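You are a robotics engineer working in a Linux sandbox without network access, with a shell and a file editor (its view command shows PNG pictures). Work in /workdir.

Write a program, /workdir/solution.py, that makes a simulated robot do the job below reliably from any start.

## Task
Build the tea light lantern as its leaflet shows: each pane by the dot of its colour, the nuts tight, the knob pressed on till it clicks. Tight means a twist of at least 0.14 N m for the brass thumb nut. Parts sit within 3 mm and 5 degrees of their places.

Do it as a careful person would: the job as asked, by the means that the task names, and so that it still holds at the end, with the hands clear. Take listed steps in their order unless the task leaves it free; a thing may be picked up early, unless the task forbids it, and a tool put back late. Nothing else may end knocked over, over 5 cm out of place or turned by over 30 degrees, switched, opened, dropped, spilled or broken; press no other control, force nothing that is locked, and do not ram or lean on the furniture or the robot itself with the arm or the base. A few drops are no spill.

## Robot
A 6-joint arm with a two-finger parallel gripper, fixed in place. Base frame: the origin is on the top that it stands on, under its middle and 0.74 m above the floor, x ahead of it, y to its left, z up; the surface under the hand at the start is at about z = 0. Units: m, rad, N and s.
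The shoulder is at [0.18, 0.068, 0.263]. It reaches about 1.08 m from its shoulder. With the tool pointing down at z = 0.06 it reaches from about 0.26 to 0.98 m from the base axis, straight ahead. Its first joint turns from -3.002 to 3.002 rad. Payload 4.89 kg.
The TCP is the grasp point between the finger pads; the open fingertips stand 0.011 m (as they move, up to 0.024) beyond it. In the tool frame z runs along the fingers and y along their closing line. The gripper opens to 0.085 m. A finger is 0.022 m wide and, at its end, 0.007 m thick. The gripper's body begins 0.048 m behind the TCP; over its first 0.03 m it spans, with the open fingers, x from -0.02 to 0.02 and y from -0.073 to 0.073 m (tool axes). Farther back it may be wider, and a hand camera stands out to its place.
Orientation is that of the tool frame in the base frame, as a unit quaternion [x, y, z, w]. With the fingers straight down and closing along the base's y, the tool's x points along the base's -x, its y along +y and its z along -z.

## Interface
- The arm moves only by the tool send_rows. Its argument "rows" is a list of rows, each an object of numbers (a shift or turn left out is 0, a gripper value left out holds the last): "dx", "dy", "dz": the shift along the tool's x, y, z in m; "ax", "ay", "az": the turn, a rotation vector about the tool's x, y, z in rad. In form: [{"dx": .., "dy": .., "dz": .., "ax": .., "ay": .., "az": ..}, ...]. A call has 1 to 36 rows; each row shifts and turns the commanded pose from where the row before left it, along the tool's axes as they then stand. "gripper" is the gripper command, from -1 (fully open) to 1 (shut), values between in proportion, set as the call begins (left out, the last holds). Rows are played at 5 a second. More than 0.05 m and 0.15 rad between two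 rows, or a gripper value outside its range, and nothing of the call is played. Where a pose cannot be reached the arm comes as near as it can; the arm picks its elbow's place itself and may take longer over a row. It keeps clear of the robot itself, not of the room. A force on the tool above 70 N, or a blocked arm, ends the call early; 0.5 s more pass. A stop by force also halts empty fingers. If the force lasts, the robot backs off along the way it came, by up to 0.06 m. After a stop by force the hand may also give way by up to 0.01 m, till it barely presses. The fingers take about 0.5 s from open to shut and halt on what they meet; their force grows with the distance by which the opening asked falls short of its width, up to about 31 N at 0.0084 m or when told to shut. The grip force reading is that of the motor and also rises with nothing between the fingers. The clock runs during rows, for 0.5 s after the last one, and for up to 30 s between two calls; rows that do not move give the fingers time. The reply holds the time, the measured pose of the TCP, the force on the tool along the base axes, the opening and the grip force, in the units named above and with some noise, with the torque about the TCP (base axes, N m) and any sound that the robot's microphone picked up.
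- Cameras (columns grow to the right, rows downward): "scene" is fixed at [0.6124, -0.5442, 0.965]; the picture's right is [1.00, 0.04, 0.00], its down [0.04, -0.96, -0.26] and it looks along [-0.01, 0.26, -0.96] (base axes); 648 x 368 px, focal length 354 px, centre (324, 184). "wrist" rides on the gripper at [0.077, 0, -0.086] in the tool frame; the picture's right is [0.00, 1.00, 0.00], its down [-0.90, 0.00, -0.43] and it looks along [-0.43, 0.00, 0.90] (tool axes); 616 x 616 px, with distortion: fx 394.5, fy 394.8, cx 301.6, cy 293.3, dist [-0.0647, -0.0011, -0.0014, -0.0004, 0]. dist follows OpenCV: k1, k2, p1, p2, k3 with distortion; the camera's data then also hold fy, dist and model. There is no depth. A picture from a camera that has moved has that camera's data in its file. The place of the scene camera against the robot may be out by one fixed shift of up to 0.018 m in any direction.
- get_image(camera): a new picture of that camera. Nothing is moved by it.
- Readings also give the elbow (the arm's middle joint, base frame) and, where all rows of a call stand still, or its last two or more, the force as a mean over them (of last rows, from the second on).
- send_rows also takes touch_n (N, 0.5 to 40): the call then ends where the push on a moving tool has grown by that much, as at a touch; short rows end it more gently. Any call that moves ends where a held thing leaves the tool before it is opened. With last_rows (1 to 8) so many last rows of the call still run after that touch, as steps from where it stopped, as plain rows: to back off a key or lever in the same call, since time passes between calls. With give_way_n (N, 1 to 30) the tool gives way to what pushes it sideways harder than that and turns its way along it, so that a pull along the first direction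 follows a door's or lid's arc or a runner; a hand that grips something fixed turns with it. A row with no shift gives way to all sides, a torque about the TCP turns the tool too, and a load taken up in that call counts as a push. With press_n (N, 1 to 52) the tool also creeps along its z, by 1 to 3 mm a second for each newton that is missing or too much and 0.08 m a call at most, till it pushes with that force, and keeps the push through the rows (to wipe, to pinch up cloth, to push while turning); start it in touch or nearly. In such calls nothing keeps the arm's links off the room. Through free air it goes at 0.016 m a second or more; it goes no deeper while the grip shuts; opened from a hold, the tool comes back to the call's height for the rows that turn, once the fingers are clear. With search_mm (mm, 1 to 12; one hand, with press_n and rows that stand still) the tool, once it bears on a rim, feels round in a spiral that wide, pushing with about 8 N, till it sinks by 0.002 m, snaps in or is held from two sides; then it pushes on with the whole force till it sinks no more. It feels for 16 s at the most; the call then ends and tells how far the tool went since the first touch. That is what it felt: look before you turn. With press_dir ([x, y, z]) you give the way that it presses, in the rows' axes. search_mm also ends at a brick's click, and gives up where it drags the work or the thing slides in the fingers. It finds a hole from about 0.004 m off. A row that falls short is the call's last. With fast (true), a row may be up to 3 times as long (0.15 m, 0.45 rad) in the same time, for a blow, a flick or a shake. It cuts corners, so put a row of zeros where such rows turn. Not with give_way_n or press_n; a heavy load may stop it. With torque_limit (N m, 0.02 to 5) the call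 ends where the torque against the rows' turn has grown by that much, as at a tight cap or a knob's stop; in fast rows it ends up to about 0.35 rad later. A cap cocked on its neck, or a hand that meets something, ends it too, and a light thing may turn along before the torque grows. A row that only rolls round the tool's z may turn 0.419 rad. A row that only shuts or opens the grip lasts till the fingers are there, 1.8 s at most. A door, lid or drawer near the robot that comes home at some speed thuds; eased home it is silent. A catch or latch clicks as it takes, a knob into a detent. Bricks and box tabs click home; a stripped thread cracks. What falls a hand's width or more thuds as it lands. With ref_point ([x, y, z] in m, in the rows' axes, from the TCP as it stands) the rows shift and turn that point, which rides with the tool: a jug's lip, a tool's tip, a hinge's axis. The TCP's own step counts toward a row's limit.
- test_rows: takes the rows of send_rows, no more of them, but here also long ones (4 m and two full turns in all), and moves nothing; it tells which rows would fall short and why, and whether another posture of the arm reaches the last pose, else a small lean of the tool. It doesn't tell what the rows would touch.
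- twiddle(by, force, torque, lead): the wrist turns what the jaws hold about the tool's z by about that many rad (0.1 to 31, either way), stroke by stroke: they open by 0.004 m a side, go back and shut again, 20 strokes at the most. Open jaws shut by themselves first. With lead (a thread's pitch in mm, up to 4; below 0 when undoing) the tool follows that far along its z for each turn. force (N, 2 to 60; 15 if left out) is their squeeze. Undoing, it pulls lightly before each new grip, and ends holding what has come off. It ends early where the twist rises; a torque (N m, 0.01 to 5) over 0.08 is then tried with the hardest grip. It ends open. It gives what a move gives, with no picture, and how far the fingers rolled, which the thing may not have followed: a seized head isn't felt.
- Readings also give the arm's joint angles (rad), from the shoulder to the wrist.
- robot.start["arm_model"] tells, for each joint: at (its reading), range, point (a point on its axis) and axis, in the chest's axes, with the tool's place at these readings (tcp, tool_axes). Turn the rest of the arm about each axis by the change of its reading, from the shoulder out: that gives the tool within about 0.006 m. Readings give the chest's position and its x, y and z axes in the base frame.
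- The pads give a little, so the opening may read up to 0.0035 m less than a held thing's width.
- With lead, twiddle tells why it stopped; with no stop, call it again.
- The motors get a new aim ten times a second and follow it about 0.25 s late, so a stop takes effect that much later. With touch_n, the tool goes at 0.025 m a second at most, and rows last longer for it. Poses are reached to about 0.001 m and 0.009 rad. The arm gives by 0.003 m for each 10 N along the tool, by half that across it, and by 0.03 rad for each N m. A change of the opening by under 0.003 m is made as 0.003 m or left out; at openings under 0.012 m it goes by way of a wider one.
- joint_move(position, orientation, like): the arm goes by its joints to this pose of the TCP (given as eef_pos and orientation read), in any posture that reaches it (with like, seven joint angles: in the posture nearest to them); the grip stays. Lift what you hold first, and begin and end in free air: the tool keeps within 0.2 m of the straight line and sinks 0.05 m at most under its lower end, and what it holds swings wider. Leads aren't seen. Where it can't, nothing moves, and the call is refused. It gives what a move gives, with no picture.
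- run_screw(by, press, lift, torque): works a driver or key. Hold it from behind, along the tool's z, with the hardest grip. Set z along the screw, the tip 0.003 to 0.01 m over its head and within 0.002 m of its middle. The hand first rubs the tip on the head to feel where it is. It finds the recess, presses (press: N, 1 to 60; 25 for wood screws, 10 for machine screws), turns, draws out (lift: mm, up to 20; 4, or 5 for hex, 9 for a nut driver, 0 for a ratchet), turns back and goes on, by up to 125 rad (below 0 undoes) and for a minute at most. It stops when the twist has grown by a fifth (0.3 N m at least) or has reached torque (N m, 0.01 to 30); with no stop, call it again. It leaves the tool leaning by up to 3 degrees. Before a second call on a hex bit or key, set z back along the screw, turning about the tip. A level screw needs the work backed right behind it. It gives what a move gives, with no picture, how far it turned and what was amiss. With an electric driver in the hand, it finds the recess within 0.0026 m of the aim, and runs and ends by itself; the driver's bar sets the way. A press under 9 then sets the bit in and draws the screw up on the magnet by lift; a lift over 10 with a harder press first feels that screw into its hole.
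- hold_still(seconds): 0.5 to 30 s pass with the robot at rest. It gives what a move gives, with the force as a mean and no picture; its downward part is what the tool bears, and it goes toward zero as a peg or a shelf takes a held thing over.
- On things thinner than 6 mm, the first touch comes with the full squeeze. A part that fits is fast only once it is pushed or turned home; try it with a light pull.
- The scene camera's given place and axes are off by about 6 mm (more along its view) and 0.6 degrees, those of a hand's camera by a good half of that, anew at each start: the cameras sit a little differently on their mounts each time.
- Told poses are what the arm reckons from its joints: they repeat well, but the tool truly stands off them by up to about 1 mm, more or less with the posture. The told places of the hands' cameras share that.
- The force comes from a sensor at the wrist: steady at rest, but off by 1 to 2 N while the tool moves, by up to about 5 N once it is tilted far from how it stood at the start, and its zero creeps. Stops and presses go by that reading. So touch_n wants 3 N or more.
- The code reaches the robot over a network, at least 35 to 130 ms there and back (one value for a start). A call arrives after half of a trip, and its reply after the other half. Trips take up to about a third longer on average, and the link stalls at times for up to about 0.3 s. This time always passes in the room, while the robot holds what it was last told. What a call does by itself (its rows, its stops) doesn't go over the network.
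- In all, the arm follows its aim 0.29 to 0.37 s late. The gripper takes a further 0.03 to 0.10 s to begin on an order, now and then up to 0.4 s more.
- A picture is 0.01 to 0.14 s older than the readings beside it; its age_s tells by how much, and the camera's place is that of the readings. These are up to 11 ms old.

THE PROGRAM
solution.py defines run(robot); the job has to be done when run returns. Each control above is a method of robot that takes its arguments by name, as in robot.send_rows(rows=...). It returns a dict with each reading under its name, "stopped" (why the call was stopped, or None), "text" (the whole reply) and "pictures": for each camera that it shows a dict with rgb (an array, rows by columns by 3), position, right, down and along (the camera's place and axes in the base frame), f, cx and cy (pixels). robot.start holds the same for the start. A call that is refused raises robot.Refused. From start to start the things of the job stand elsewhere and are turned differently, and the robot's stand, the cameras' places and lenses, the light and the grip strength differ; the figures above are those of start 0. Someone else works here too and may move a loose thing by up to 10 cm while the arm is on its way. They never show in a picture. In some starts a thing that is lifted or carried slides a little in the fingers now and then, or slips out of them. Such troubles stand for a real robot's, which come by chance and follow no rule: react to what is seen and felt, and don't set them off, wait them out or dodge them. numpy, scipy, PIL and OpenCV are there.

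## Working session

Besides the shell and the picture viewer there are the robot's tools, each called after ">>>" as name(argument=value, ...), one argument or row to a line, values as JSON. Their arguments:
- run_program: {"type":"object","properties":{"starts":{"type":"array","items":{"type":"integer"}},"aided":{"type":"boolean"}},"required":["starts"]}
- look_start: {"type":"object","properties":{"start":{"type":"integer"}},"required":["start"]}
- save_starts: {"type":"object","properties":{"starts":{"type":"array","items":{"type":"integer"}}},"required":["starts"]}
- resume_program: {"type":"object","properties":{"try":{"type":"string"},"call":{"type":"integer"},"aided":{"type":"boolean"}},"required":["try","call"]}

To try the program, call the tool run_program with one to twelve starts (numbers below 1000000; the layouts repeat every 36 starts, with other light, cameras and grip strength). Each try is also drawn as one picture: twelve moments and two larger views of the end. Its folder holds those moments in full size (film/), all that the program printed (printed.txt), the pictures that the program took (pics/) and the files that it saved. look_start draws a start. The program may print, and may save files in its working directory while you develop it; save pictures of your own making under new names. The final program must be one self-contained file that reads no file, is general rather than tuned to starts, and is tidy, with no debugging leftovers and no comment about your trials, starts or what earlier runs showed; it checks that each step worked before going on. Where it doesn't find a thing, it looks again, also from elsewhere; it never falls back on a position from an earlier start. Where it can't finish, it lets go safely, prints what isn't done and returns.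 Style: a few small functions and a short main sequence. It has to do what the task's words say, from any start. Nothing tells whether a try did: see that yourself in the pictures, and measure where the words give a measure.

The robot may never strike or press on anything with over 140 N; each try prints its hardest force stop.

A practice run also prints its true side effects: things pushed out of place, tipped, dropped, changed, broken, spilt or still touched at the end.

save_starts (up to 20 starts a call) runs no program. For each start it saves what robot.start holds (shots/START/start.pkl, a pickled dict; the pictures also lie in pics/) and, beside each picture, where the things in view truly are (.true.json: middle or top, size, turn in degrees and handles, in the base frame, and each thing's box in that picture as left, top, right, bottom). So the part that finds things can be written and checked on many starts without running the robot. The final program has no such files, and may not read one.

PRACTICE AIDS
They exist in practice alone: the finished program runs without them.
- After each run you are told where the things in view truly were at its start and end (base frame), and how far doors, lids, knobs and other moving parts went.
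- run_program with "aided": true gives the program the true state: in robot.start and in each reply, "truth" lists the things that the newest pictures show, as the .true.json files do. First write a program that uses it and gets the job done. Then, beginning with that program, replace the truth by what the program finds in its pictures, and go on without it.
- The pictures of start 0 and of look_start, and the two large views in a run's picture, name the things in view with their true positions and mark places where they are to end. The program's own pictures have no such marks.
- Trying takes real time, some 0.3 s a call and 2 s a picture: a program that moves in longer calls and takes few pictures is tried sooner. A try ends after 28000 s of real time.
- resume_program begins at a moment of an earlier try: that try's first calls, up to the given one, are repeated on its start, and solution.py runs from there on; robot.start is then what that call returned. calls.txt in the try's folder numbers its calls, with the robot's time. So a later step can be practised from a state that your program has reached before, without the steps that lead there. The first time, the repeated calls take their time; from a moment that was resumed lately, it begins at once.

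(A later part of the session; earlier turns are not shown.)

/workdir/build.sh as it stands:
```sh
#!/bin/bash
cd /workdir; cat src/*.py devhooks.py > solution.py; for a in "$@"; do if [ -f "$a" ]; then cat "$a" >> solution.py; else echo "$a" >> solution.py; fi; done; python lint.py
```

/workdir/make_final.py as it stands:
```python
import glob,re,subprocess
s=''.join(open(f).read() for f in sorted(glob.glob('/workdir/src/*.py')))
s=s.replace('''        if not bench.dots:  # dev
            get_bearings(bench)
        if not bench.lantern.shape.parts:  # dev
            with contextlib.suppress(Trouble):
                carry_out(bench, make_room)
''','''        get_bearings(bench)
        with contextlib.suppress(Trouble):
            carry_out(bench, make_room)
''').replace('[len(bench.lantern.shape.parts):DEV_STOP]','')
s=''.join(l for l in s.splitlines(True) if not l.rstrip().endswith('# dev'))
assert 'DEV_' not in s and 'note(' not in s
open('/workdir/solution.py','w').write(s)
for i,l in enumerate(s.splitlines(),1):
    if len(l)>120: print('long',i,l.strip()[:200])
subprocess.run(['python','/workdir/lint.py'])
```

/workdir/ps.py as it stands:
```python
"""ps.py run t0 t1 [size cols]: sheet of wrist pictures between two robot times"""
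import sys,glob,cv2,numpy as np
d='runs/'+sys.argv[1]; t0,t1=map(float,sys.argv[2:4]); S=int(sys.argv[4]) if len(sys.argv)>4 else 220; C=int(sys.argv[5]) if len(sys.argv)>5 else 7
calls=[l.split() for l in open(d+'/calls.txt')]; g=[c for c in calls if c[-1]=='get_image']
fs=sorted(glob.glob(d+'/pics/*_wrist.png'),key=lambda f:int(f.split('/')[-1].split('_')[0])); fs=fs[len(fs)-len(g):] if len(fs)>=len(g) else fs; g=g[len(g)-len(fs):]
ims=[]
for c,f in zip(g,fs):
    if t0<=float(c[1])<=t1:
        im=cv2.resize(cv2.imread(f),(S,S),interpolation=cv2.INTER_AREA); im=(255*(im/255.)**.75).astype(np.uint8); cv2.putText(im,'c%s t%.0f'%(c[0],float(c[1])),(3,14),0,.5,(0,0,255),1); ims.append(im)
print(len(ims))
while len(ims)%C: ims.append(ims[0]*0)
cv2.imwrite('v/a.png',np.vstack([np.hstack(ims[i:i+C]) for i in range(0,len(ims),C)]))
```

>>> run_program(
  starts=[164,165,166,167,168,169,170,171,172,173,174,175],
)

```text
start 164: the program ran to its end; ended at 1571 s after 717 calls; force stops 0; side effects: none; picture: runs/066_start164/film.png
truly, at the start (base frame, m): slate lantern base middle [0.506, -0.293, 0.056], turned 62.0 degrees; cork coaster middle [0.366, -0.208, 0.007], turned -115.0 degrees; tea light holder middle [0.357, -0.068, 0.007], turned -154.0 degrees; white tea light middle [0.445, -0.085, 0.014], turned -35.0 degrees; grooved post middle [0.558, -0.039, 0.039], turned 97.0 degrees; grooved post middle [0.319, -0.26, 0.039], turned -32.0 degrees; grooved post middle [0.629, -0.094, 0.039], turned -72.0 degrees; grooved post middle [0.632, -0.021, 0.039], turned -32.0 degrees; red pane middle [0.786, -0.425, 0.042], turned -42.0 degrees; yellow pane middle [0.73, -0.487, 0.042], turned -42.0 degrees; green pane middle [0.812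, -0.395, 0.042], turned -42.0 degrees; blue pane middle [0.757, -0.457, 0.042], turned -42.0 degrees; top frame middle [0.487, 0.094, 0.017], turned -48.0 degrees; copper vent cowl middle [0.676, -0.201, 0.025], turned 171.0 degrees; brass thumb nut middle [0.551, -0.431, 0.009], turned -128.0 degrees; brass thumb nut middle [0.716, -0.327, 0.009], turned -40.0 degrees
truly, at the end (base frame, m): slate lantern base middle [0.505, -0.29, 0.056], turned 62.0 degrees; grooved post middle [0.485, -0.225, 0.056], turned 63.0 degrees; top frame middle [0.504, -0.289, 0.1], turned -118.0 degrees; copper vent cowl middle [0.505, -0.289, 0.123], turned 83.0 degrees; brass thumb nut middle [0.485, -0.225, 0.114], turned -142.0 degrees; brass thumb nut middle [0.44, -0.31, 0.114], turned -142.0 degrees; brass thumb nut middle [0.524, -0.355, 0.114], turned -4.0 degrees; brass thumb nut middle [0.57, -0.27, 0.114], turned -59.0 degrees; wooden knob middle [0.505, -0.289, 0.153], turned 139.0 degrees; pane rack middle [0.771, -0.441, 0.01], turned -42.0 degrees
Trying again: the post has slid in the fingers.
The lantern is built.

start 165: the program ran to its end; ended at 1936 s after 901 calls; force stops 0; side effects: none; picture: runs/066_start165/film.png
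truly, at the start (base frame, m): slate lantern base middle [0.589, -0.195, 0.056], turned 51.0 degrees; cork coaster middle [0.243, -0.07, 0.007], turned 62.0 degrees; tea light holder middle [0.371, -0.059, 0.007], turned 149.0 degrees; white tea light middle [0.58, -0.03, 0.014], turned -35.0 degrees; grooved post middle [0.393, -0.295, 0.039], turned -52.0 degrees; grooved post middle [0.473, -0.302, 0.039], turned 56.0 degrees; grooved post middle [0.448, -0.045, 0.039], turned -60.0 degrees; grooved post middle [0.405, 0.099, 0.039], turned -41.0 degrees; red pane middle [0.849, -0.335, 0.042], turned -35.0 degrees; yellow pane middle [0.801, -0.404, 0.042], turned -35.0 degrees; green pane middle [0.872, -0.303, 0.042], turned -35.0 degrees; blue pane middle [0.824, -0.371, 0.042], turned -35.0 degrees; top frame middle [0.508, 0.051, 0.017], turned -45.0 degrees; copper vent cowl middle [0.668, -0.072, 0.025], turned -57.0 degrees; brass thumb nut middle [0.672, -0.393, 0.009], turned -37.0 degrees; brass thumb nut middle [0.584, -0.356, 0.009], turned 23.0 degrees
truly, at the end (base frame, m): slate lantern base middle [0.587, -0.194, 0.056], turned 51.0 degrees; grooved post middle [0.595, -0.262, 0.056], turned -127.0 degrees; grooved post middle [0.519, -0.202, 0.056], turned 140.0 degrees; blue pane middle [0.556, -0.231, 0.057], turned -39.0 degrees; top frame middle [0.588, -0.194, 0.1], turned -39.0 degrees; copper vent cowl middle [0.588, -0.195, 0.123], turned -96.0 degrees; brass thumb nut middle [0.654, -0.187, 0.114], turned -38.0 degrees; brass thumb nut middle [0.594, -0.261, 0.114], turned 20.0 degrees; brass thumb nut middle [0.52, -0.201, 0.114], turned 29.0 degrees; brass thumb nut middle [0.58, -0.127, 0.114], turned -96.0 degrees; wooden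 knob middle [0.588, -0.195, 0.153], turned -87.0 degrees; lantern leaflet middle [0.803, 0.021, 0.133], turned -46.0 degrees; frame rest middle [0.508, 0.051, 0.006], turned -45.0 degrees; pane rack middle [0.836, -0.354, 0.01], turned -35.0 degrees; wick pin middle [0.312, 0.103, 0.064], turned -45.0 degrees; wick pin middle [0.343, 0.134, 0.064], turned -45.0 degrees
Trying again: the post has slid in the fingers.
Trying again: the post would not go into its place.
Trying again: the post has slid in the fingers.
Trying again: the post has slid in the fingers.
Trying again: the post has slid in the fingers.
Trying again: the post has slid in the fingers.
Trying again: the post would not go into its place.
The lantern is built.

start 166: the program ran to its end; ended at 1516 s after 711 calls; force stops 0; side effects: none; picture: runs/066_start166/film.png
truly, at the start (base frame, m): slate lantern base middle [0.634, -0.297, 0.056], turned 43.0 degrees; cork coaster middle [0.461, -0.31, 0.007], turned 65.0 degrees; tea light holder middle [0.275, -0.075, 0.007], turned 139.0 degrees; white tea light middle [0.571, -0.14, 0.014], turned 64.0 degrees; grooved post middle [0.374, -0.207, 0.039], turned 28.0 degrees; grooved post middle [0.55, -0.23, 0.039], turned 4.0 degrees; grooved post middle [0.456, -0.077, 0.039], turned 75.0 degrees; grooved post middle [0.423, -0.23, 0.039], turned 178.0 degrees; red pane middle [0.84, -0.424, 0.042], turned -43.0 degrees; yellow pane middle [0.783, -0.486, 0.042], turned -43.0 degrees; green pane middle [0.867, -0.395, 0.042], turned -43.0 degrees; blue pane middle [0.811, -0.457, 0.042], turned -43.0 degrees; top frame middle [0.553, 0.009, 0.017], turned -53.0 degrees; copper vent cowl middle [0.736, -0.186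, 0.025], turned 129.0 degrees; brass thumb nut middle [0.499, -0.443, 0.009], turned 3.0 degrees; brass thumb nut middle [0.67, -0.417, 0.009], turned -43.0 degrees
truly, at the end (base frame, m): slate lantern base middle [0.634, -0.296, 0.056], turned 42.0 degrees; grooved post middle [0.631, -0.364, 0.056], turned -138.0 degrees; grooved post middle [0.566, -0.293, 0.056], turned 133.0 degrees; blue pane middle [0.599, -0.329, 0.057], turned -48.0 degrees; top frame middle [0.634, -0.297, 0.1], turned -48.0 degrees; copper vent cowl middle [0.635, -0.296, 0.123], turned 96.0 degrees; brass thumb nut middle [0.631, -0.364, 0.114], turned -6.0 degrees; brass thumb nut middle [0.566, -0.293, 0.114], turned -134.0 degrees; brass thumb nut middle [0.637, -0.228, 0.114], turned 53.0 degrees; brass thumb nut middle [0.701, -0.299, 0.114], turned -112.0 degrees; wooden knob middle [0.635, -0.296, 0.153], turned -16.0 degrees; pane rack middle [0.825, -0.44, 0.01], turned -43.0 degrees; lantern leaflet middle [0.869, -0.044, 0.133], turned -44.0 degrees
The lantern is built.

start 167: the program ran to its end; ended at 1445 s after 699 calls; force stops 0; side effects: none; picture: runs/066_start167/film.png
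truly, at the start (base frame, m): slate lantern base middle [0.636, -0.268, 0.056], turned 54.0 degrees; cork coaster middle [0.482, -0.389, 0.007], turned -176.0 degrees; tea light holder middle [0.49, -0.213, 0.007], turned 86.0 degrees; white tea light middle [0.672, -0.075, 0.014], turned -142.0 degrees; grooved post middle [0.378, -0.087, 0.039], turned 135.0 degrees; grooved post middle [0.324, -0.046, 0.039], turned -98.0 degrees; grooved post middle [0.461, -0.299, 0.039], turned 125.0 degrees; grooved post middle [0.479, -0.137, 0.039], turned -15.0 degrees; red pane middle [0.812, -0.452, 0.042], turned -38.0 degrees; yellow pane middle [0.761, -0.518, 0.042], turned -38.0 degrees; green pane middle [0.837, -0.421, 0.042], turned -38.0 degrees; blue pane middle [0.785, -0.486, 0.042], turned -38.0 degrees; top frame middle [0.529, 0.022, 0.017], turned -50.0 degrees; copper vent cowl middle [0.712, -0.142, 0.025], turned 45.0 degrees; brass thumb nut middle [0.644, -0.489, 0.009], turned 155.0 degrees; brass thumb nut middle [0.718, -0.422, 0.009], turned 59.0 degrees
truly, at the end (base frame, m): slate lantern base middle [0.634, -0.267, 0.056], turned 53.0 degrees; grooved post middle [0.644, -0.334, 0.056], turned -127.0 degrees; grooved post middle [0.567, -0.276, 0.056], turned 143.0 degrees; grooved post middle [0.625, -0.2, 0.056], turned 53.0 degrees; green pane middle [0.596, -0.239, 0.057], turned -127.0 degrees; blue pane middle [0.605, -0.305, 0.057], turned -37.0 degrees; top frame middle [0.634, -0.267, 0.1], turned -37.0 degrees; copper vent cowl middle [0.634, -0.267, 0.123], turned 8.0 degrees; brass thumb nut middle [0.701, -0.257, 0.114], turned 145.0 degrees; brass thumb nut middle [0.643, -0.334, 0.114], turned -143.0 degrees; brass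 thumb nut middle [0.567, -0.276, 0.114], turned -41.0 degrees; brass thumb nut middle [0.624, -0.2, 0.114], turned -7.0 degrees; wooden knob middle [0.634, -0.267, 0.153], turned -21.0 degrees; lantern leaflet middle [0.842, -0.029, 0.133], turned -43.0 degrees; pane rack middle [0.799, -0.469, 0.01], turned -38.0 degrees; frame rest middle [0.529, 0.022, 0.006], turned -50.0 degrees
Trying again: the coaster has gone from its place.
The lantern is built.

start 168: the program ran to its end; ended at 2242 s after 1072 calls; force stops 0; side effects: none; picture: runs/066_start168/film.png
truly, at the start (base frame, m): slate lantern base middle [0.604, -0.404, 0.056], turned -49.0 degrees; cork coaster middle [0.521, -0.195, 0.007], turned -33.0 degrees; tea light holder middle [0.699, -0.54, 0.007], turned 98.0 degrees; white tea light middle [0.657, -0.188, 0.014], turned -32.0 degrees; grooved post middle [0.386, -0.113, 0.039], turned 146.0 degrees; grooved post middle [0.649, -0.292, 0.039], turned 177.0 degrees; grooved post middle [0.757, -0.294, 0.039], turned -83.0 degrees; grooved post middle [0.445, -0.135, 0.039], turned 128.0 degrees; red pane middle [0.89, -0.523, 0.042], turned -39.0 degrees; yellow pane middle [0.838, -0.588, 0.042], turned -39.0 degrees; green pane middle [0.916, -0.492, 0.042], turned -39.0 degrees; blue pane middle [0.863, -0.556, 0.042], turned -39.0 degrees; top frame middle [0.62, -0.068, 0.017], turned -43.0 degrees; copper vent cowl middle [0.765, -0.198, 0.025], turned -40.0 degrees; brass thumb nut middle [0.751, -0.435, 0.009], turned 2.0 degrees; brass thumb nut middle [0.89, -0.324, 0.009], turned -118.0 degrees
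truly, at the end (base frame, m): slate lantern base middle [0.601, -0.402, 0.056], turned -49.0 degrees; grooved post middle [0.597, -0.47, 0.056], turned -139.0 degrees; grooved post middle [0.669, -0.407, 0.056], turned -49.0 degrees; top frame middle [0.601, -0.402, 0.1], turned -49.0 degrees; copper vent cowl middle [0.6, -0.402, 0.123], turned -119.0 degrees; brass thumb nut middle [0.669, -0.406, 0.114], turned 17.0 degrees; brass thumb nut middle [0.533, -0.398, 0.114], turned 160.0 degrees; brass thumb nut middle [0.606, -0.334, 0.114], turned -142.0 degrees; brass thumb nut middle [0.597, -0.47, 0.114], turned -10.0 degrees; wooden knob middle [0.6, -0.402, 0.153], turned 12.0 degrees; pane rack middle [0.876, -0.541, 0.01], turned -40.0 degrees; frame rest middle [0.62, -0.068, 0.006], turned -43.0 degrees
Trying again: the post has slid in the fingers.
Trying again: the post slipped out of the fingers.
Trying again: the post has slid in the fingers.
Trying again: the post slipped out of the fingers.
Trying again: the nut has gone from its place.
Trying again: the nut slipped out of the fingers.
Trying again: the nut slipped out of the fingers.
Trying again: the fingers did not close on the nut as they should.
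Trying again: the fingers did not close on the nut as they should.
The lantern is built.

start 169: the program ran to its end; ended at 1727 s after 819 calls; force stops 0; side effects: none; picture: runs/066_start169/film.png
truly, at the start (base frame, m): slate lantern base middle [0.625, -0.243, 0.056], turned -48.0 degrees; cork coaster middle [0.494, -0.341, 0.007], turned -138.0 degrees; tea light holder middle [0.36, -0.35, 0.007], turned -52.0 degrees; white tea light middle [0.705, -0.158, 0.014], turned -114.0 degrees; grooved post middle [0.422, -0.13, 0.039], turned 157.0 degrees; grooved post middle [0.7, -0.075, 0.039], turned -25.0 degrees; grooved post middle [0.465, 0.072, 0.039], turned 97.0 degrees; grooved post middle [0.495, -0.128, 0.039], turned -47.0 degrees; red pane middle [0.802, -0.463, 0.042], turned -49.0 degrees; yellow pane middle [0.738, -0.517, 0.042], turned -49.0 degrees; green pane middle [0.832, -0.437, 0.042], turned -49.0 degrees; blue pane middle [0.769, -0.491, 0.042], turned -49.0 degrees; top frame middle [0.562, 0.001, 0.017], turned -36.0 degrees; copper vent cowl middle [0.934, -0.345, 0.025], turned 52.0 degrees; brass thumb nut middle [0.557, -0.457, 0.009], turned 121.0 degrees; brass thumb nut middle [0.59, -0.382, 0.009], turned 148.0 degrees
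truly, at the end (base frame, m): slate lantern base middle [0.622, -0.241, 0.056], turned -48.0 degrees; grooved post middle [0.554, -0.237, 0.056], turned 132.0 degrees; grooved post middle [0.619, -0.309, 0.056], turned -138.0 degrees; red pane middle [0.586, -0.272, 0.057], turned -48.0 degrees; top frame middle [0.622, -0.241, 0.1], turned -48.0 degrees; copper vent cowl middle [0.622, -0.241, 0.123], turned 46.0 degrees; brass thumb nut middle [0.554, -0.238, 0.114], turned 110.0 degrees; brass thumb nut middle [0.625, -0.173, 0.114], turned 141.0 degrees; brass thumb nut middle [0.619, -0.309, 0.114], turned 158.0 degrees; brass thumb nut middle [0.69, -0.244, 0.114], turned -103.0 degrees; wooden knob middle [0.622, -0.241, 0.153], turned -158.0 degrees; lantern leaflet middle [0.869, -0.033, 0.133], turned -44.0 degrees; frame rest middle [0.562, 0.001, 0.006], turned -36.0 degrees; pane rack middle [0.783, -0.479, 0.01], turned -50.0 degrees
Trying again: the post has slid in the fingers.
Trying again: the post has slid in the fingers.
Trying again: the post has slid in the fingers.
Trying again: the red pane slipped out of the fingers.
Trying again: the cowl has gone from its place.
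The lantern is built.

start 170: the program ran to its end; ended at 1586 s after 705 calls; force stops 0; side effects: none; picture: runs/066_start170/film.png
truly, at the start (base frame, m): slate lantern base middle [0.643, -0.326, 0.056], turned -48.0 degrees; cork coaster middle [0.468, -0.342, 0.007], turned 133.0 degrees; tea light holder middle [0.3, -0.334, 0.007], turned 21.0 degrees; white tea light middle [0.65, -0.163, 0.014], turned -61.0 degrees; grooved post middle [0.57, -0.149, 0.039], turned -134.0 degrees; grooved post middle [0.554, -0.442, 0.039], turned -7.0 degrees; grooved post middle [0.511, -0.189, 0.039], turned 63.0 degrees; grooved post middle [0.717, -0.237, 0.039], turned 161.0 degrees; red pane middle [0.808, -0.545, 0.042], turned -52.0 degrees; yellow pane middle [0.741, -0.596, 0.042], turned -52.0 degrees; green pane middle [0.839, -0.52, 0.042], turned -52.0 degrees; blue pane middle [0.773, -0.572, 0.042], turned -52.0 degrees; top frame middle [0.519, -0.041, 0.017], turned -43.0 degrees; copper vent cowl middle [0.396, -0.095, 0.025], turned 151.0 degrees; brass thumb nut middle [0.495, -0.445, 0.009], turned -57.0 degrees; brass thumb nut middle [0.719, -0.442, 0.009], turned 89.0 degrees
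truly, at the end (base frame, m): slate lantern base middle [0.642, -0.324, 0.056], turned -47.0 degrees; grooved post middle [0.574, -0.321, 0.056], turned 134.0 degrees; grooved post middle [0.639, -0.392, 0.056], turned -140.0 degrees; grooved post middle [0.643, -0.256, 0.056], turned 43.0 degrees; red pane middle [0.608, -0.356, 0.057], turned -47.0 degrees; blue pane middle [0.609, -0.289, 0.057], turned 43.0 degrees; top frame middle [0.642, -0.324, 0.1], turned -47.0 degrees; copper vent cowl middle [0.642, -0.324, 0.123], turned 148.0 degrees; brass thumb nut middle [0.574, -0.322, 0.114], turned -75.0 degrees; brass thumb nut middle [0.644, -0.256, 0.114], turned 163.0 degrees; brass thumb nut middle [0.709, -0.326, 0.114], turned -120.0 degrees; brass thumb nut middle [0.639, -0.392, 0.114], turned 93.0 degrees; wooden knob middle [0.642, -0.324, 0.153], turned -152.0 degrees; lantern leaflet middle [0.855, -0.1, 0.133], turned -45.0 degrees; pane rack middle [0.791, -0.558, 0.01], turned -52.0 degrees; frame rest middle [0.519, -0.041, 0.006], turned -43.0 degrees
Trying again: the knob has gone from its place.
The lantern is built.

start 171: the program ran to its end; ended at 1512 s after 745 calls; force stops 0; side effects: none; picture: runs/066_start171/film.png
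truly, at the start (base frame, m): slate lantern base middle [0.621, -0.415, 0.056], turned 35.0 degrees; cork coaster middle [0.521, -0.207, 0.007], turned 8.0 degrees; tea light holder middle [0.679, -0.282, 0.007], turned 77.0 degrees; white tea light middle [0.759, -0.188, 0.014], turned -16.0 degrees; grooved post middle [0.63, -0.154, 0.039], turned 90.0 degrees; grooved post middle [0.513, -0.344, 0.039], turned 108.0 degrees; grooved post middle [0.483, -0.085, 0.039], turned 165.0 degrees; grooved post middle [0.399, -0.22, 0.039], turned 165.0 degrees; red pane middle [0.905, -0.499, 0.042], turned -45.0 degrees; yellow pane middle [0.846, -0.559, 0.042], turned -45.0 degrees; green pane middle [0.933, -0.471, 0.042], turned -45.0 degrees; blue pane middle [0.874, -0.53, 0.042], turned -45.0 degrees; top frame middle [0.603, -0.007, 0.017], turned -49.0 degrees; copper vent cowl middle [0.812, -0.36, 0.025], turned 140.0 degrees; brass thumb nut middle [0.752, -0.465, 0.009], turned 52.0 degrees; brass thumb nut middle [0.91, -0.352, 0.009], turned 96.0 degrees
truly, at the end (base frame, m): slate lantern base middle [0.62, -0.412, 0.056], turned 35.0 degrees; grooved post middle [0.608, -0.479, 0.056], turned -144.0 degrees; grooved post middle [0.631, -0.345, 0.056], turned 35.0 degrees; grooved post middle [0.553, -0.401, 0.056], turned 126.0 degrees; green pane middle [0.591, -0.373, 0.057], turned 35.0 degrees; blue pane middle [0.581, -0.44, 0.057], turned -55.0 degrees; top frame middle [0.62, -0.412, 0.1], turned -55.0 degrees; copper vent cowl middle [0.62, -0.413, 0.123], turned 85.0 degrees; brass thumb nut middle [0.631, -0.346, 0.114], turned 88.0 degrees; brass thumb nut middle [0.553, -0.401, 0.114], turned 85.0 degrees; brass thumb nut middle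 [0.608, -0.479, 0.114], turned -143.0 degrees; brass thumb nut middle [0.687, -0.424, 0.114], turned -151.0 degrees; wooden knob middle [0.62, -0.413, 0.153], turned -64.0 degrees; pane rack middle [0.891, -0.514, 0.01], turned -45.0 degrees
The lantern is built.

start 172: the program ran to its end; ended at 1650 s after 789 calls; force stops 0; side effects: none; picture: runs/066_start172/film.png
truly, at the start (base frame, m): slate lantern base middle [0.64, -0.331, 0.056], turned -49.0 degrees; cork coaster middle [0.409, -0.379, 0.007], turned 167.0 degrees; tea light holder middle [0.541, -0.441, 0.007], turned 106.0 degrees; white tea light middle [0.589, -0.171, 0.014], turned 70.0 degrees; grooved post middle [0.462, -0.2, 0.039], turned -166.0 degrees; grooved post middle [0.51, -0.224, 0.039], turned 86.0 degrees; grooved post middle [0.352, -0.271, 0.039], turned 104.0 degrees; grooved post middle [0.769, -0.253, 0.039], turned -109.0 degrees; red pane middle [0.826, -0.515, 0.042], turned -41.0 degrees; yellow pane middle [0.771, -0.578, 0.042], turned -41.0 degrees; green pane middle [0.852, -0.484, 0.042], turned -41.0 degrees; blue pane middle [0.797, -0.548, 0.042], turned -41.0 degrees; top frame middle [0.497, -0.056, 0.017], turned -12.0 degrees; copper vent cowl middle [0.699, -0.196, 0.025], turned 130.0 degrees; brass thumb nut middle [0.662, -0.533, 0.009], turned 29.0 degrees; brass thumb nut middle [0.676, -0.458, 0.009], turned 12.0 degrees
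truly, at the end (base frame, m): slate lantern base middle [0.638, -0.33, 0.056], turned -50.0 degrees; grooved post middle [0.632, -0.397, 0.056], turned -140.0 degrees; grooved post middle [0.57, -0.324, 0.056], turned 130.0 degrees; grooved post middle [0.706, -0.336, 0.056], turned -50.0 degrees; red pane middle [0.601, -0.36, 0.057], turned -51.0 degrees; top frame middle [0.638, -0.33, 0.1], turned -50.0 degrees; copper vent cowl middle [0.638, -0.329, 0.123], turned 80.0 degrees; brass thumb nut middle [0.632, -0.397, 0.114], turned 7.0 degrees; brass thumb nut middle [0.57, -0.324, 0.114], turned -26.0 degrees; brass thumb nut middle [0.644, -0.262, 0.114], turned -129.0 degrees; brass thumb nut middle [0.706, -0.335, 0.114], turned -77.0 degrees; wooden knob middle [0.786, -0.309, 0.013], turned -116.0 degrees; lantern leaflet middle [0.879, -0.123, 0.133], turned -45.0 degrees; pane rack middle [0.811, -0.531, 0.01], turned -41.0 degrees; frame rest middle [0.497, -0.056, 0.006], turned -12.0 degrees
Trying again: the nut has gone from its place.
Trying again: the knob is out of reach.
Trying again: the knob is out of reach.
Trying again: the knob is out of reach.
Trying again: the knob is out of reach.
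Trying again: the knob is out of reach.
Trying again: the knob is out of reach.
Trying again: the knob is out of reach.
Trying again: the knob is out of reach.
Trying again: the knob is out of reach.
Trying again: the knob is out of reach.
Trying again: the knob is out of reach.
Trying again: the knob is out of reach.
Trying again: the knob is out of reach.
Trying again: the knob is out of reach.
Trying again: the knob is out of reach.
Trying again: the knob is out of reach.
Trying again: the knob is out of reach.
Not done: the knob is out of reach, so the lantern has only 17 of its parts.

start 173: the program ran to its end; ended at 1918 s after 945 calls; force stops 0; side effects: none; picture: runs/066_start173/film.png
truly, at the start (base frame, m): slate lantern base middle [0.626, -0.345, 0.056], turned -43.0 degrees; cork coaster middle [0.392, -0.255, 0.007], turned 129.0 degrees; tea light holder middle [0.509, -0.267, 0.007], turned -157.0 degrees; white tea light middle [0.579, -0.134, 0.014], turned -100.0 degrees; grooved post middle [0.339, -0.142, 0.039], turned 3.0 degrees; grooved post middle [0.566, -0.498, 0.039], turned 168.0 degrees; grooved post middle [0.703, -0.16, 0.039], turned -179.0 degrees; grooved post middle [0.471, -0.214, 0.039], turned 106.0 degrees; red pane middle [0.835, -0.516, 0.042], turned -44.0 degrees; yellow pane middle [0.777, -0.577, 0.042], turned -44.0 degrees; green pane middle [0.862, -0.487, 0.042], turned -44.0 degrees; blue pane middle [0.805, -0.548, 0.042], turned -44.0 degrees; top frame middle [0.446, -0.107, 0.017], turned -47.0 degrees; copper vent cowl middle [0.754, -0.243, 0.025], turned -105.0 degrees; brass thumb nut middle [0.696, -0.496, 0.009], turned -48.0 degrees; brass thumb nut middle [0.861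, -0.352, 0.009], turned -147.0 degrees
truly, at the end (base frame, m): slate lantern base middle [0.625, -0.342, 0.056], turned -44.0 degrees; grooved post middle [0.557, -0.344, 0.056], turned 136.0 degrees; grooved post middle [0.626, -0.41, 0.056], turned -134.0 degrees; red pane middle [0.591, -0.376, 0.057], turned -44.0 degrees; top frame middle [0.624, -0.342, 0.1], turned -44.0 degrees; copper vent cowl middle [0.624, -0.343, 0.123], turned -165.0 degrees; brass thumb nut middle [0.693, -0.341, 0.114], turned -131.0 degrees; brass thumb nut middle [0.557, -0.343, 0.114], turned -165.0 degrees; brass thumb nut middle [0.626, -0.41, 0.114], turned 14.0 degrees; brass thumb nut middle [0.624, -0.274, 0.114], turned -13.0 degrees; wooden knob middle [0.624, -0.343, 0.153], turned -120.0 degrees; lantern leaflet middle [0.855, -0.1, 0.133], turned -45.0 degrees; pane rack middle [0.821, -0.531, 0.01], turned -43.0 degrees
Trying again: the coaster would not go into its place.
Trying again: the post has slid in the fingers.
Trying again: the nut slipped out of the fingers.
Trying again: the nut slipped out of the fingers.
The lantern is built.

start 174: the program ran to its end; ended at 1632 s after 741 calls; force stops 0; side effects: none; picture: runs/066_start174/film.png
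truly, at the start (base frame, m): slate lantern base middle [0.689, -0.311, 0.056], turned -51.0 degrees; cork coaster middle [0.349, -0.142, 0.007], turned 24.0 degrees; tea light holder middle [0.605, -0.467, 0.007], turned -79.0 degrees; white tea light middle [0.671, -0.165, 0.014], turned -40.0 degrees; grooved post middle [0.514, -0.2, 0.039], turned 11.0 degrees; grooved post middle [0.564, 0.048, 0.039], turned 169.0 degrees; grooved post middle [0.739, -0.13, 0.039], turned -170.0 degrees; grooved post middle [0.465, -0.309, 0.039], turned 140.0 degrees; red pane middle [0.861, -0.468, 0.042], turned -43.0 degrees; yellow pane middle [0.803, -0.53, 0.042], turned -43.0 degrees; green pane middle [0.888, -0.439, 0.042], turned -43.0 degrees; blue pane middle [0.831, -0.5, 0.042], turned -43.0 degrees; top frame middle [0.589, -0.087, 0.017], turned -59.0 degrees; copper vent cowl middle [0.804, -0.205, 0.025], turned 129.0 degrees; brass thumb nut middle [0.754, -0.58, 0.009], turned 165.0 degrees; brass thumb nut middle [0.778, -0.391, 0.009], turned -19.0 degrees
truly, at the end (base frame, m): slate lantern base middle [0.686, -0.309, 0.056], turned -52.0 degrees; grooved post middle [0.619, -0.3, 0.056], turned 128.0 degrees; grooved post middle [0.694, -0.241, 0.056], turned 38.0 degrees; grooved post middle [0.679, -0.376, 0.056], turned -144.0 degrees; red pane middle [0.648, -0.337, 0.057], turned -52.0 degrees; blue pane middle [0.657, -0.27, 0.057], turned 38.0 degrees; top frame middle [0.686, -0.309, 0.1], turned -51.0 degrees; copper vent cowl middle [0.686, -0.309, 0.123], turned 92.0 degrees; brass thumb nut middle [0.754, -0.316, 0.114], turned 153.0 degrees; brass thumb nut middle [0.679, -0.376, 0.114], turned 126.0 degrees; brass thumb nut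 middle [0.694, -0.241, 0.114], turned -127.0 degrees; brass thumb nut middle [0.619, -0.301, 0.114], turned 66.0 degrees; wooden knob middle [0.686, -0.309, 0.153], turned 3.0 degrees; pane rack middle [0.845, -0.485, 0.01], turned -43.0 degrees; frame rest middle [0.59, -0.087, 0.006], turned -59.0 degrees; lantern leaflet middle [0.925, -0.1, 0.133], turned -45.0 degrees
Trying again: the post has slid in the fingers.
The lantern is built.

start 175: the program ran to its end; ended at 1522 s after 694 calls; force stops 0; side effects: none; picture: runs/066_start175/film.png
truly, at the start (base frame, m): slate lantern base middle [0.582, -0.321, 0.056], turned 170.0 degrees; cork coaster middle [0.349, -0.162, 0.007], turned -110.0 degrees; tea light holder middle [0.502, -0.169, 0.007], turned -107.0 degrees; white tea light middle [0.618, -0.138, 0.014], turned 59.0 degrees; grooved post middle [0.36, -0.249, 0.039], turned 145.0 degrees; grooved post middle [0.423, -0.394, 0.039], turned 111.0 degrees; grooved post middle [0.554, -0.073, 0.039], turned 96.0 degrees; grooved post middle [0.458, -0.123, 0.039], turned 163.0 degrees; red pane middle [0.771, -0.499, 0.042], turned -35.0 degrees; yellow pane middle [0.723, -0.567, 0.042], turned -35.0 degrees; green pane middle [0.795, -0.466, 0.042], turned -35.0 degrees; blue pane middle [0.746, -0.535, 0.042], turned -35.0 degrees; top frame middle [0.505, 0.031, 0.017], turned -67.0 degrees; copper vent cowl middle [0.685, -0.191, 0.025], turned -44.0 degrees; brass thumb nut middle [0.61, -0.484, 0.009], turned 62.0 degrees; brass thumb nut middle [0.776, -0.366, 0.009], turned 60.0 degrees
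truly, at the end (base frame, m): slate lantern base middle [0.582, -0.321, 0.056], turned 170.0 degrees; cork coaster middle [0.582, -0.32, 0.023], turned -79.0 degrees; grooved post middle [0.526, -0.36, 0.056], turned 169.0 degrees; grooved post middle [0.543, -0.265, 0.056], turned 80.0 degrees; yellow pane middle [0.535, -0.312, 0.057], turned -100.0 degrees; top frame middle [0.581, -0.32, 0.1], turned -10.0 degrees; copper vent cowl middle [0.581, -0.32, 0.123], turned -92.0 degrees; brass thumb nut middle [0.62, -0.376, 0.114], turned 31.0 degrees; brass thumb nut middle [0.526, -0.359, 0.114], turned 45.0 degrees; brass thumb nut middle [0.543, -0.265, 0.114], turned -114.0 degrees; brass thumb nut middle [0.637, -0.282, 0.114], turned 10.0 degrees; wooden knob middle [0.581, -0.32, 0.153], turned 97.0 degrees; pane rack middle [0.759, -0.517, 0.01], turned -35.0 degrees; lantern leaflet middle [0.829, -0.02, 0.133], turned -45.0 degrees
Trying again: the cowl slipped out of the fingers.
The lantern is built.
```

```bash
cd /workdir && ./build.sh "DEV_STOP=0" "DEV_MOST=1" && sed -n 1,123p src/c_arm.py; sed -n 60,97p src/a_geometry.py
```

```text
unused []


# ---------------------------------------------------------------- arm

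FIRST_AXIS, SHOULDER_Z, WRIST_SIDE, WRIST_LINK, WRIST_TO_TCP, STRETCH = 60, 263, 134, 100, 242, 812
ROLL_LIMIT = 3.0
FULL_GAP = 85
HOUSING = 55 * unit(np.array(list(itertools.product((-1, 0, 1), repeat=3))))


def wrist_axes(tool):
    """The first joint, the middle of the wrist and the directions of the two links that lead up to it."""
    wrist = tool[:3, 3] - WRIST_TO_TCP * tool[:3, 2]
    offset = wrist[:2] - (FIRST_AXIS, 0)
    first = bearing(offset) - np.arcsin(min(1, WRIST_SIDE / norm(offset)))
    side = heading(first + PI / 2)
    return first, wrist, side, unit(np.cross(tool[:3, 2], side))


def posture(tool):
    """The first joint, the last joint and the reach to spare at a tool pose."""
    first, wrist, side, link = wrist_axes(tool)
    roll = np.arctan2(np.cross(link, -tool[:3, 0]) @ tool[:3, 2], link @ -tool[:3, 0])
    return first, roll, STRETCH - norm(wrist - (FIRST_AXIS, 0, SHOULDER_Z) - WRIST_SIDE * side - WRIST_LINK * link)


def hand_points(tool, gap):
    """Points of the fingers, the hand and the housings of the wrist at a tool pose."""
    _, wrist, side, link = wrist_axes(tool)
    housings = wrist - np.array([(0, 0), (50, 0), (WRIST_LINK, 0), (WRIST_LINK, 65), (WRIST_LINK, 130)]) @ (link, side)
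    hand = apply(tool, np.vstack([*fingers(min(FULL_GAP, round(gap))), HAND_BODY]))
    return np.vstack([hand, *(housings[:, None] + HOUSING)])


def reachable(tool):
    _, roll, spare = posture(tool)
    return abs(roll) < ROLL_LIMIT and spare > 0


def between(start, end, step, turn_step):
    """Poses along a straight line, rolling the way round that the last joint allows."""
    lean = swing(start[:3, 2], end[:3, 2])
    roll = yaw_of(inv(pose(turn=lean) @ start) @ end)
    (first0, roll0, _), (first1, roll1, _) = posture(start), posture(end)
    roll += 2 * PI * round((roll1 - roll0 - wrap(first1 - first0) - roll) / (2 * PI))
    shift = end[:3, 3] - start[:3, 3]
    count = int(max(1, np.ceil(norm(shift) / step), np.ceil(np.hypot(norm(lean), roll) / turn_step)))
    poses = []
    for part in np.arange(1, count + 1) / count:
        poses.append(pose(turn=lean * part) @ start @ flat(yaw=roll * part))
        poses[-1][:3, 3] = start[:3, 3] + shift * part
    return poses


class Arm:
    """Moves the tool and keeps the latest readings."""

    def __init__(self, robot):
        self.robot = robot
        self.sounds, self.asked = "", FULL_GAP
        self.act(robot.start)

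    def read(self, reply):
        self.reply = reply
        self.pose = pose(np.array(reply["eef_pos"]) * 1000, Rotation.from_quat(reply["orientation"]).as_rotvec())
        self.gap = reply["finger_gap"] * 1000
        self.sounds += "".join(line for line in reply["text"].splitlines() if line.startswith("heard"))
        return reply

    def act(self, reply):
        """Takes over from a call that has left the tool where it saw fit."""
        self.read(reply)
        self.aim = self.pose
        return reply

    def rows(self, goals, step, turn_step):
        rows, last = [], self.aim
        for goal in goals:
            for target in between(last, goal, step, turn_step):
                change = inv(last) @ target
                values = np.r_[change[:3, 3] / 1000, turn_of(change)]
                rows.append(dict(zip(("dx", "dy", "dz", "ax", "ay", "az"), values.tolist())))
                last = target
        return rows

    def can_pass(self, *goals):
        return "would fall short" not in self.robot.test_rows(rows=self.rows(goals, 150, 0.7)[:36])["text"]

    def move(self, *goals, step=40, turn_step=0.14, **options):
        """Goes through the goals in straight lines; tells whether it got to the last one."""
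        rows = self.rows(goals, step, turn_step)
        for first in range(0, len(rows), 36):
            reply = self.read(self.robot.send_rows(rows=rows[first:first + 36], **options))
            if reply["stopped"] or "out of reach" in reply["text"]:
                self.aim = self.pose
                return False
        self.aim = goals[-1]
        return True

    def settle(self):
        """Takes out what the tool stands off its aim by more than the drive's own grain."""
        goal = self.aim
        for _ in range(3):
            shift = self.pose[:3, 3] - goal[:3, 3]
            turn = turn_of(self.pose @ inv(goal))
            shift, turn = shift * (abs(shift) > 0.65), turn * (abs(turn) > 0.006)
            if not shift.any() and not turn.any():
                break
            self.aim = pose(turn=turn) @ goal
            self.aim[:3, 3] = goal[:3, 3] + shift
            if not self.move(goal):
                break

    def grip(self, gap):
        """Sets the opening and waits till the fingers are there or press on something."""
        self.asked = float(np.clip(gap, 0, FULL_GAP))
        self.read(self.robot.send_rows(rows=[{"dz": 0.0}], gripper=1 - 2 * self.asked / FULL_GAP))
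        if abs(self.gap - self.asked) > 2 and self.reply["grasp_force"] < 10:
            self.read(self.robot.hold_still(seconds=1.0))

    def empty(self):
        """Whether nothing keeps the fingers from the opening asked."""
        return self.gap < self.asked + (0.25 if self.reply["grasp_force"] > 0.8 else 1.2)
def tilt_of(matrix):
    return np.arccos(np.clip(matrix[2, 2], -1, 1))


def wrap(angle):
    return (angle + PI) % (2 * PI) - PI


def unit(vectors):
    return vectors / (norm(vectors, axis=-1, keepdims=True) + 1e-12)


def heading(yaw):
    return np.array([np.cos(yaw), np.sin(yaw), 0.0])


def bearing(point):
    return np.arctan2(point[1], point[0])


def swing(start, end):
    """The shortest turn that takes one direction into another."""
    axis = np.cross(start, end)
    return unit(axis) * np.arctan2(norm(axis), start @ end)


def best_first(options, judge):
    """Yields the arguments of (cost, arguments) options by rising cost.

    The judge adds to a cost or rules the option out with None; it is asked only as far as that matters.
    """
    queue = sorted((cost, index, False) for index, (cost, _) in enumerate(options))
    while queue:
        cost, index, judged = heapq.heappop(queue)
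        if judged:
            yield options[index][1]
        elif (extra := judge(*options[index][1])) is not None:
            heapq.heappush(queue, (cost + extra, index, True))
```

>>> run_program(
  starts=[172],
)

```text
start 172: the program ran to its end; ended at 262 s after 114 calls; force stops 0; side effects: none; picture: runs/067_start172/film.png
truly, at the start (base frame, m): slate lantern base middle [0.64, -0.331, 0.056], turned -49.0 degrees; cork coaster middle [0.409, -0.379, 0.007], turned 167.0 degrees; tea light holder middle [0.541, -0.441, 0.007], turned 106.0 degrees; white tea light middle [0.589, -0.171, 0.014], turned 70.0 degrees; grooved post middle [0.462, -0.2, 0.039], turned -166.0 degrees; grooved post middle [0.51, -0.224, 0.039], turned 86.0 degrees; grooved post middle [0.352, -0.271, 0.039], turned 104.0 degrees; grooved post middle [0.769, -0.253, 0.039], turned -109.0 degrees; red pane middle [0.826, -0.515, 0.042], turned -41.0 degrees; yellow pane middle [0.771, -0.578, 0.042], turned -41.0 degrees; green pane middle [0.852, -0.484, 0.042], turned -41.0 degrees; blue pane middle [0.797, -0.548, 0.042], turned -41.0 degrees; top frame middle [0.497, -0.056, 0.017], turned -12.0 degrees; copper vent cowl middle [0.699, -0.196, 0.025], turned 130.0 degrees; brass thumb nut middle [0.662, -0.533, 0.009], turned 29.0 degrees; brass thumb nut middle [0.676, -0.458, 0.009], turned 12.0 degrees
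truly, at the end (base frame, m): slate lantern base middle [0.64, -0.331, 0.056], turned -49.0 degrees; cork coaster middle [0.409, -0.379, 0.007], turned 167.0 degrees; tea light holder middle [0.541, -0.441, 0.007], turned 106.0 degrees; white tea light middle [0.589, -0.171, 0.014], turned 70.0 degrees; grooved post middle [0.462, -0.2, 0.039], turned -166.0 degrees; grooved post middle [0.51, -0.224, 0.039], turned 86.0 degrees; grooved post middle [0.769, -0.253, 0.039], turned -109.0 degrees; red pane middle [0.826, -0.515, 0.042], turned -41.0 degrees; yellow pane middle [0.771, -0.578, 0.042], turned -41.0 degrees; green pane middle [0.852, -0.484, 0.042], turned -41.0 degrees; blue pane middle [0.797, -0.548, 0.042], turned -41.0 degrees; top frame middle [0.497, -0.056, 0.017], turned -12.0 degrees; copper vent cowl middle [0.699, -0.196, 0.025], turned 130.0 degrees; brass thumb nut middle [0.662, -0.533, 0.009], turned 29.0 degrees; brass thumb nut middle [0.541, -0.533, 0.009], turned -18.0 degrees; brass thumb nut middle [0.448, -0.499, 0.009], turned 8.0 degrees
The lantern is built.
```

View /workdir/runs/066_start172/film.png

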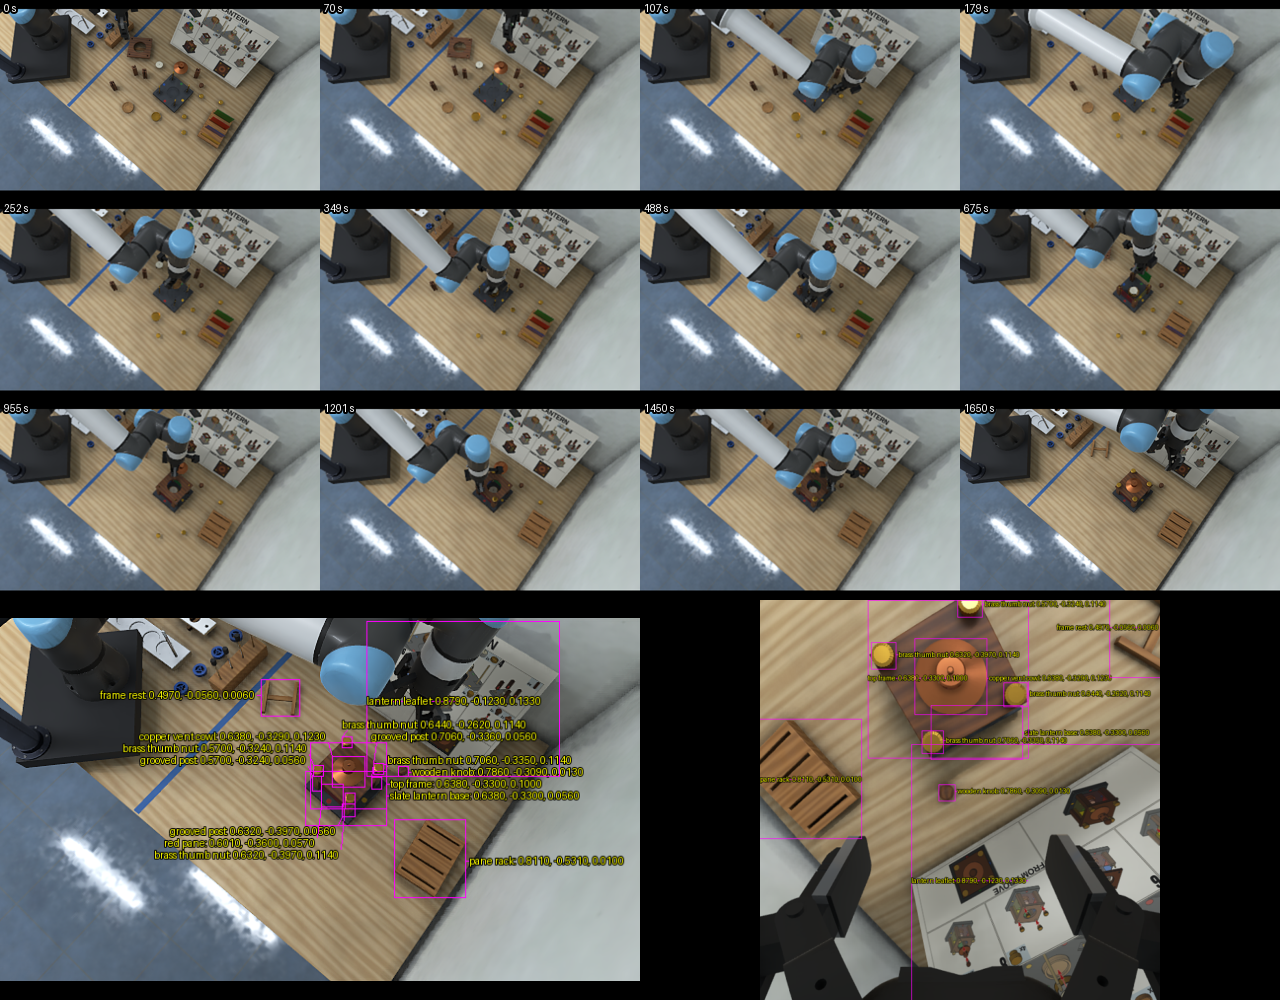

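```bash
cd /workdir && python make_final.py; grep -i "knob\|hemmed\|TROUBLE" runs/067_start172/log.txt | cut -c1-250; grep accept runs/067_start172/log.txt; python ps.py 067_start172 0 60 300 5
```

```text
unused []
  40 candidates post t0 [ 508. -227.    0.] 0.41; post t0 [ 353. -272.    0.] 0.37; post t0 [ 773. -252.    0.] 0.36; knob t87 [ 770. -250.    0.] 0.35; knob t80 [ 775. -256.    0.] 0.35; post t90 [ 789. -271.    0.] 0.33; post t0 [ 751. -249.   20.]
  80 candidates post t0 [ 509. -223.    0.] 0.71; post t0 [ 510. -223.    6.] 0.37; post t0 [ 510. -223.   12.] 0.30; post t90 [ 508. -111.   20.] 0.30; knob t180 [ 469. -197.    0.] 0.26; post t0 [ 514. -216.   12.] 0.25;
 123 candidates post t0 [ 352. -271.    0.] 0.70; post t0 [ 352. -270.    6.] 0.38; knob t87 [ 357. -270.   12.] 0.33; post t0 [ 352. -270.   12.] 0.32; post t0 [ 355. -269.    6.] 0.30; knob t73 [ 354. -274.    0.] 0.28; knob t80 [ 357. -271.   12.]
 162 candidates post t0 [ 769. -252.    0.] 0.68; knob t0 [ 784. -309.    0.] 0.54; post t0 [ 769. -252.    6.] 0.44; knob t0 [ 780. -306.    6.] 0.39; knob t80 [ 784. -309.    6.] 0.38; knob t87 [ 784. -309.    6.] 0.38; knob t73 [ 784. -310.    6.]
 162 accept knob 0 [784.2 -309.1 0.00] 0.00 0.54
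 162 hemmed in nut [673.2 -455.0]
 226 hemmed in nut [774.5 -363.7]
  40 accept frame 0 [496.2 -56.1 12.0] 76.38 0.58
  40 accept cowl 0 [699.6 -194.4 0.00] 0.00 0.56
  40 accept post 0 [459.6 -201.7 0.00] -166.44 0.45
  40 accept red pane 0 [818.7 -518.0 6.05] 137.45 0.52
  40 accept yellow pane 0 [768.5 -574.8 6.03] 138.68 0.54
  40 accept green pane 0 [857.2 -486.3 6.00] 138.39 0.51
  40 accept blue pane 0 [792.2 -549.8 6.00] 138.93 0.59
  40 accept holder 0 [538.4 -439.9 0.00] 0.00 0.67
  40 accept coaster 0 [407.9 -378.8 0.00] 0.00 0.57
  40 accept tea light 0 [586.0 -173.0 0.00] 0.00 0.52
  40 accept nut 0 [658.0 -529.3 0.00] 0.00 0.56
  40 accept nut 0 [862.5 -407.5 0.00] 0.00 0.55
  40 accept nut 0 [673.2 -455.0 0.00] 0.00 0.51
  40 accept nut 0 [774.5 -363.7 0.00] 0.00 0.51
  80 accept post 0 [509.4 -223.4 0.00] 84.28 0.71
 123 accept post 0 [351.6 -270.6 0.00] 102.44 0.70
 162 accept post 0 [768.5 -252.3 0.00] -110.57 0.68
 162 accept knob 0 [784.2 -309.1 0.00] 0.00 0.54
12
```

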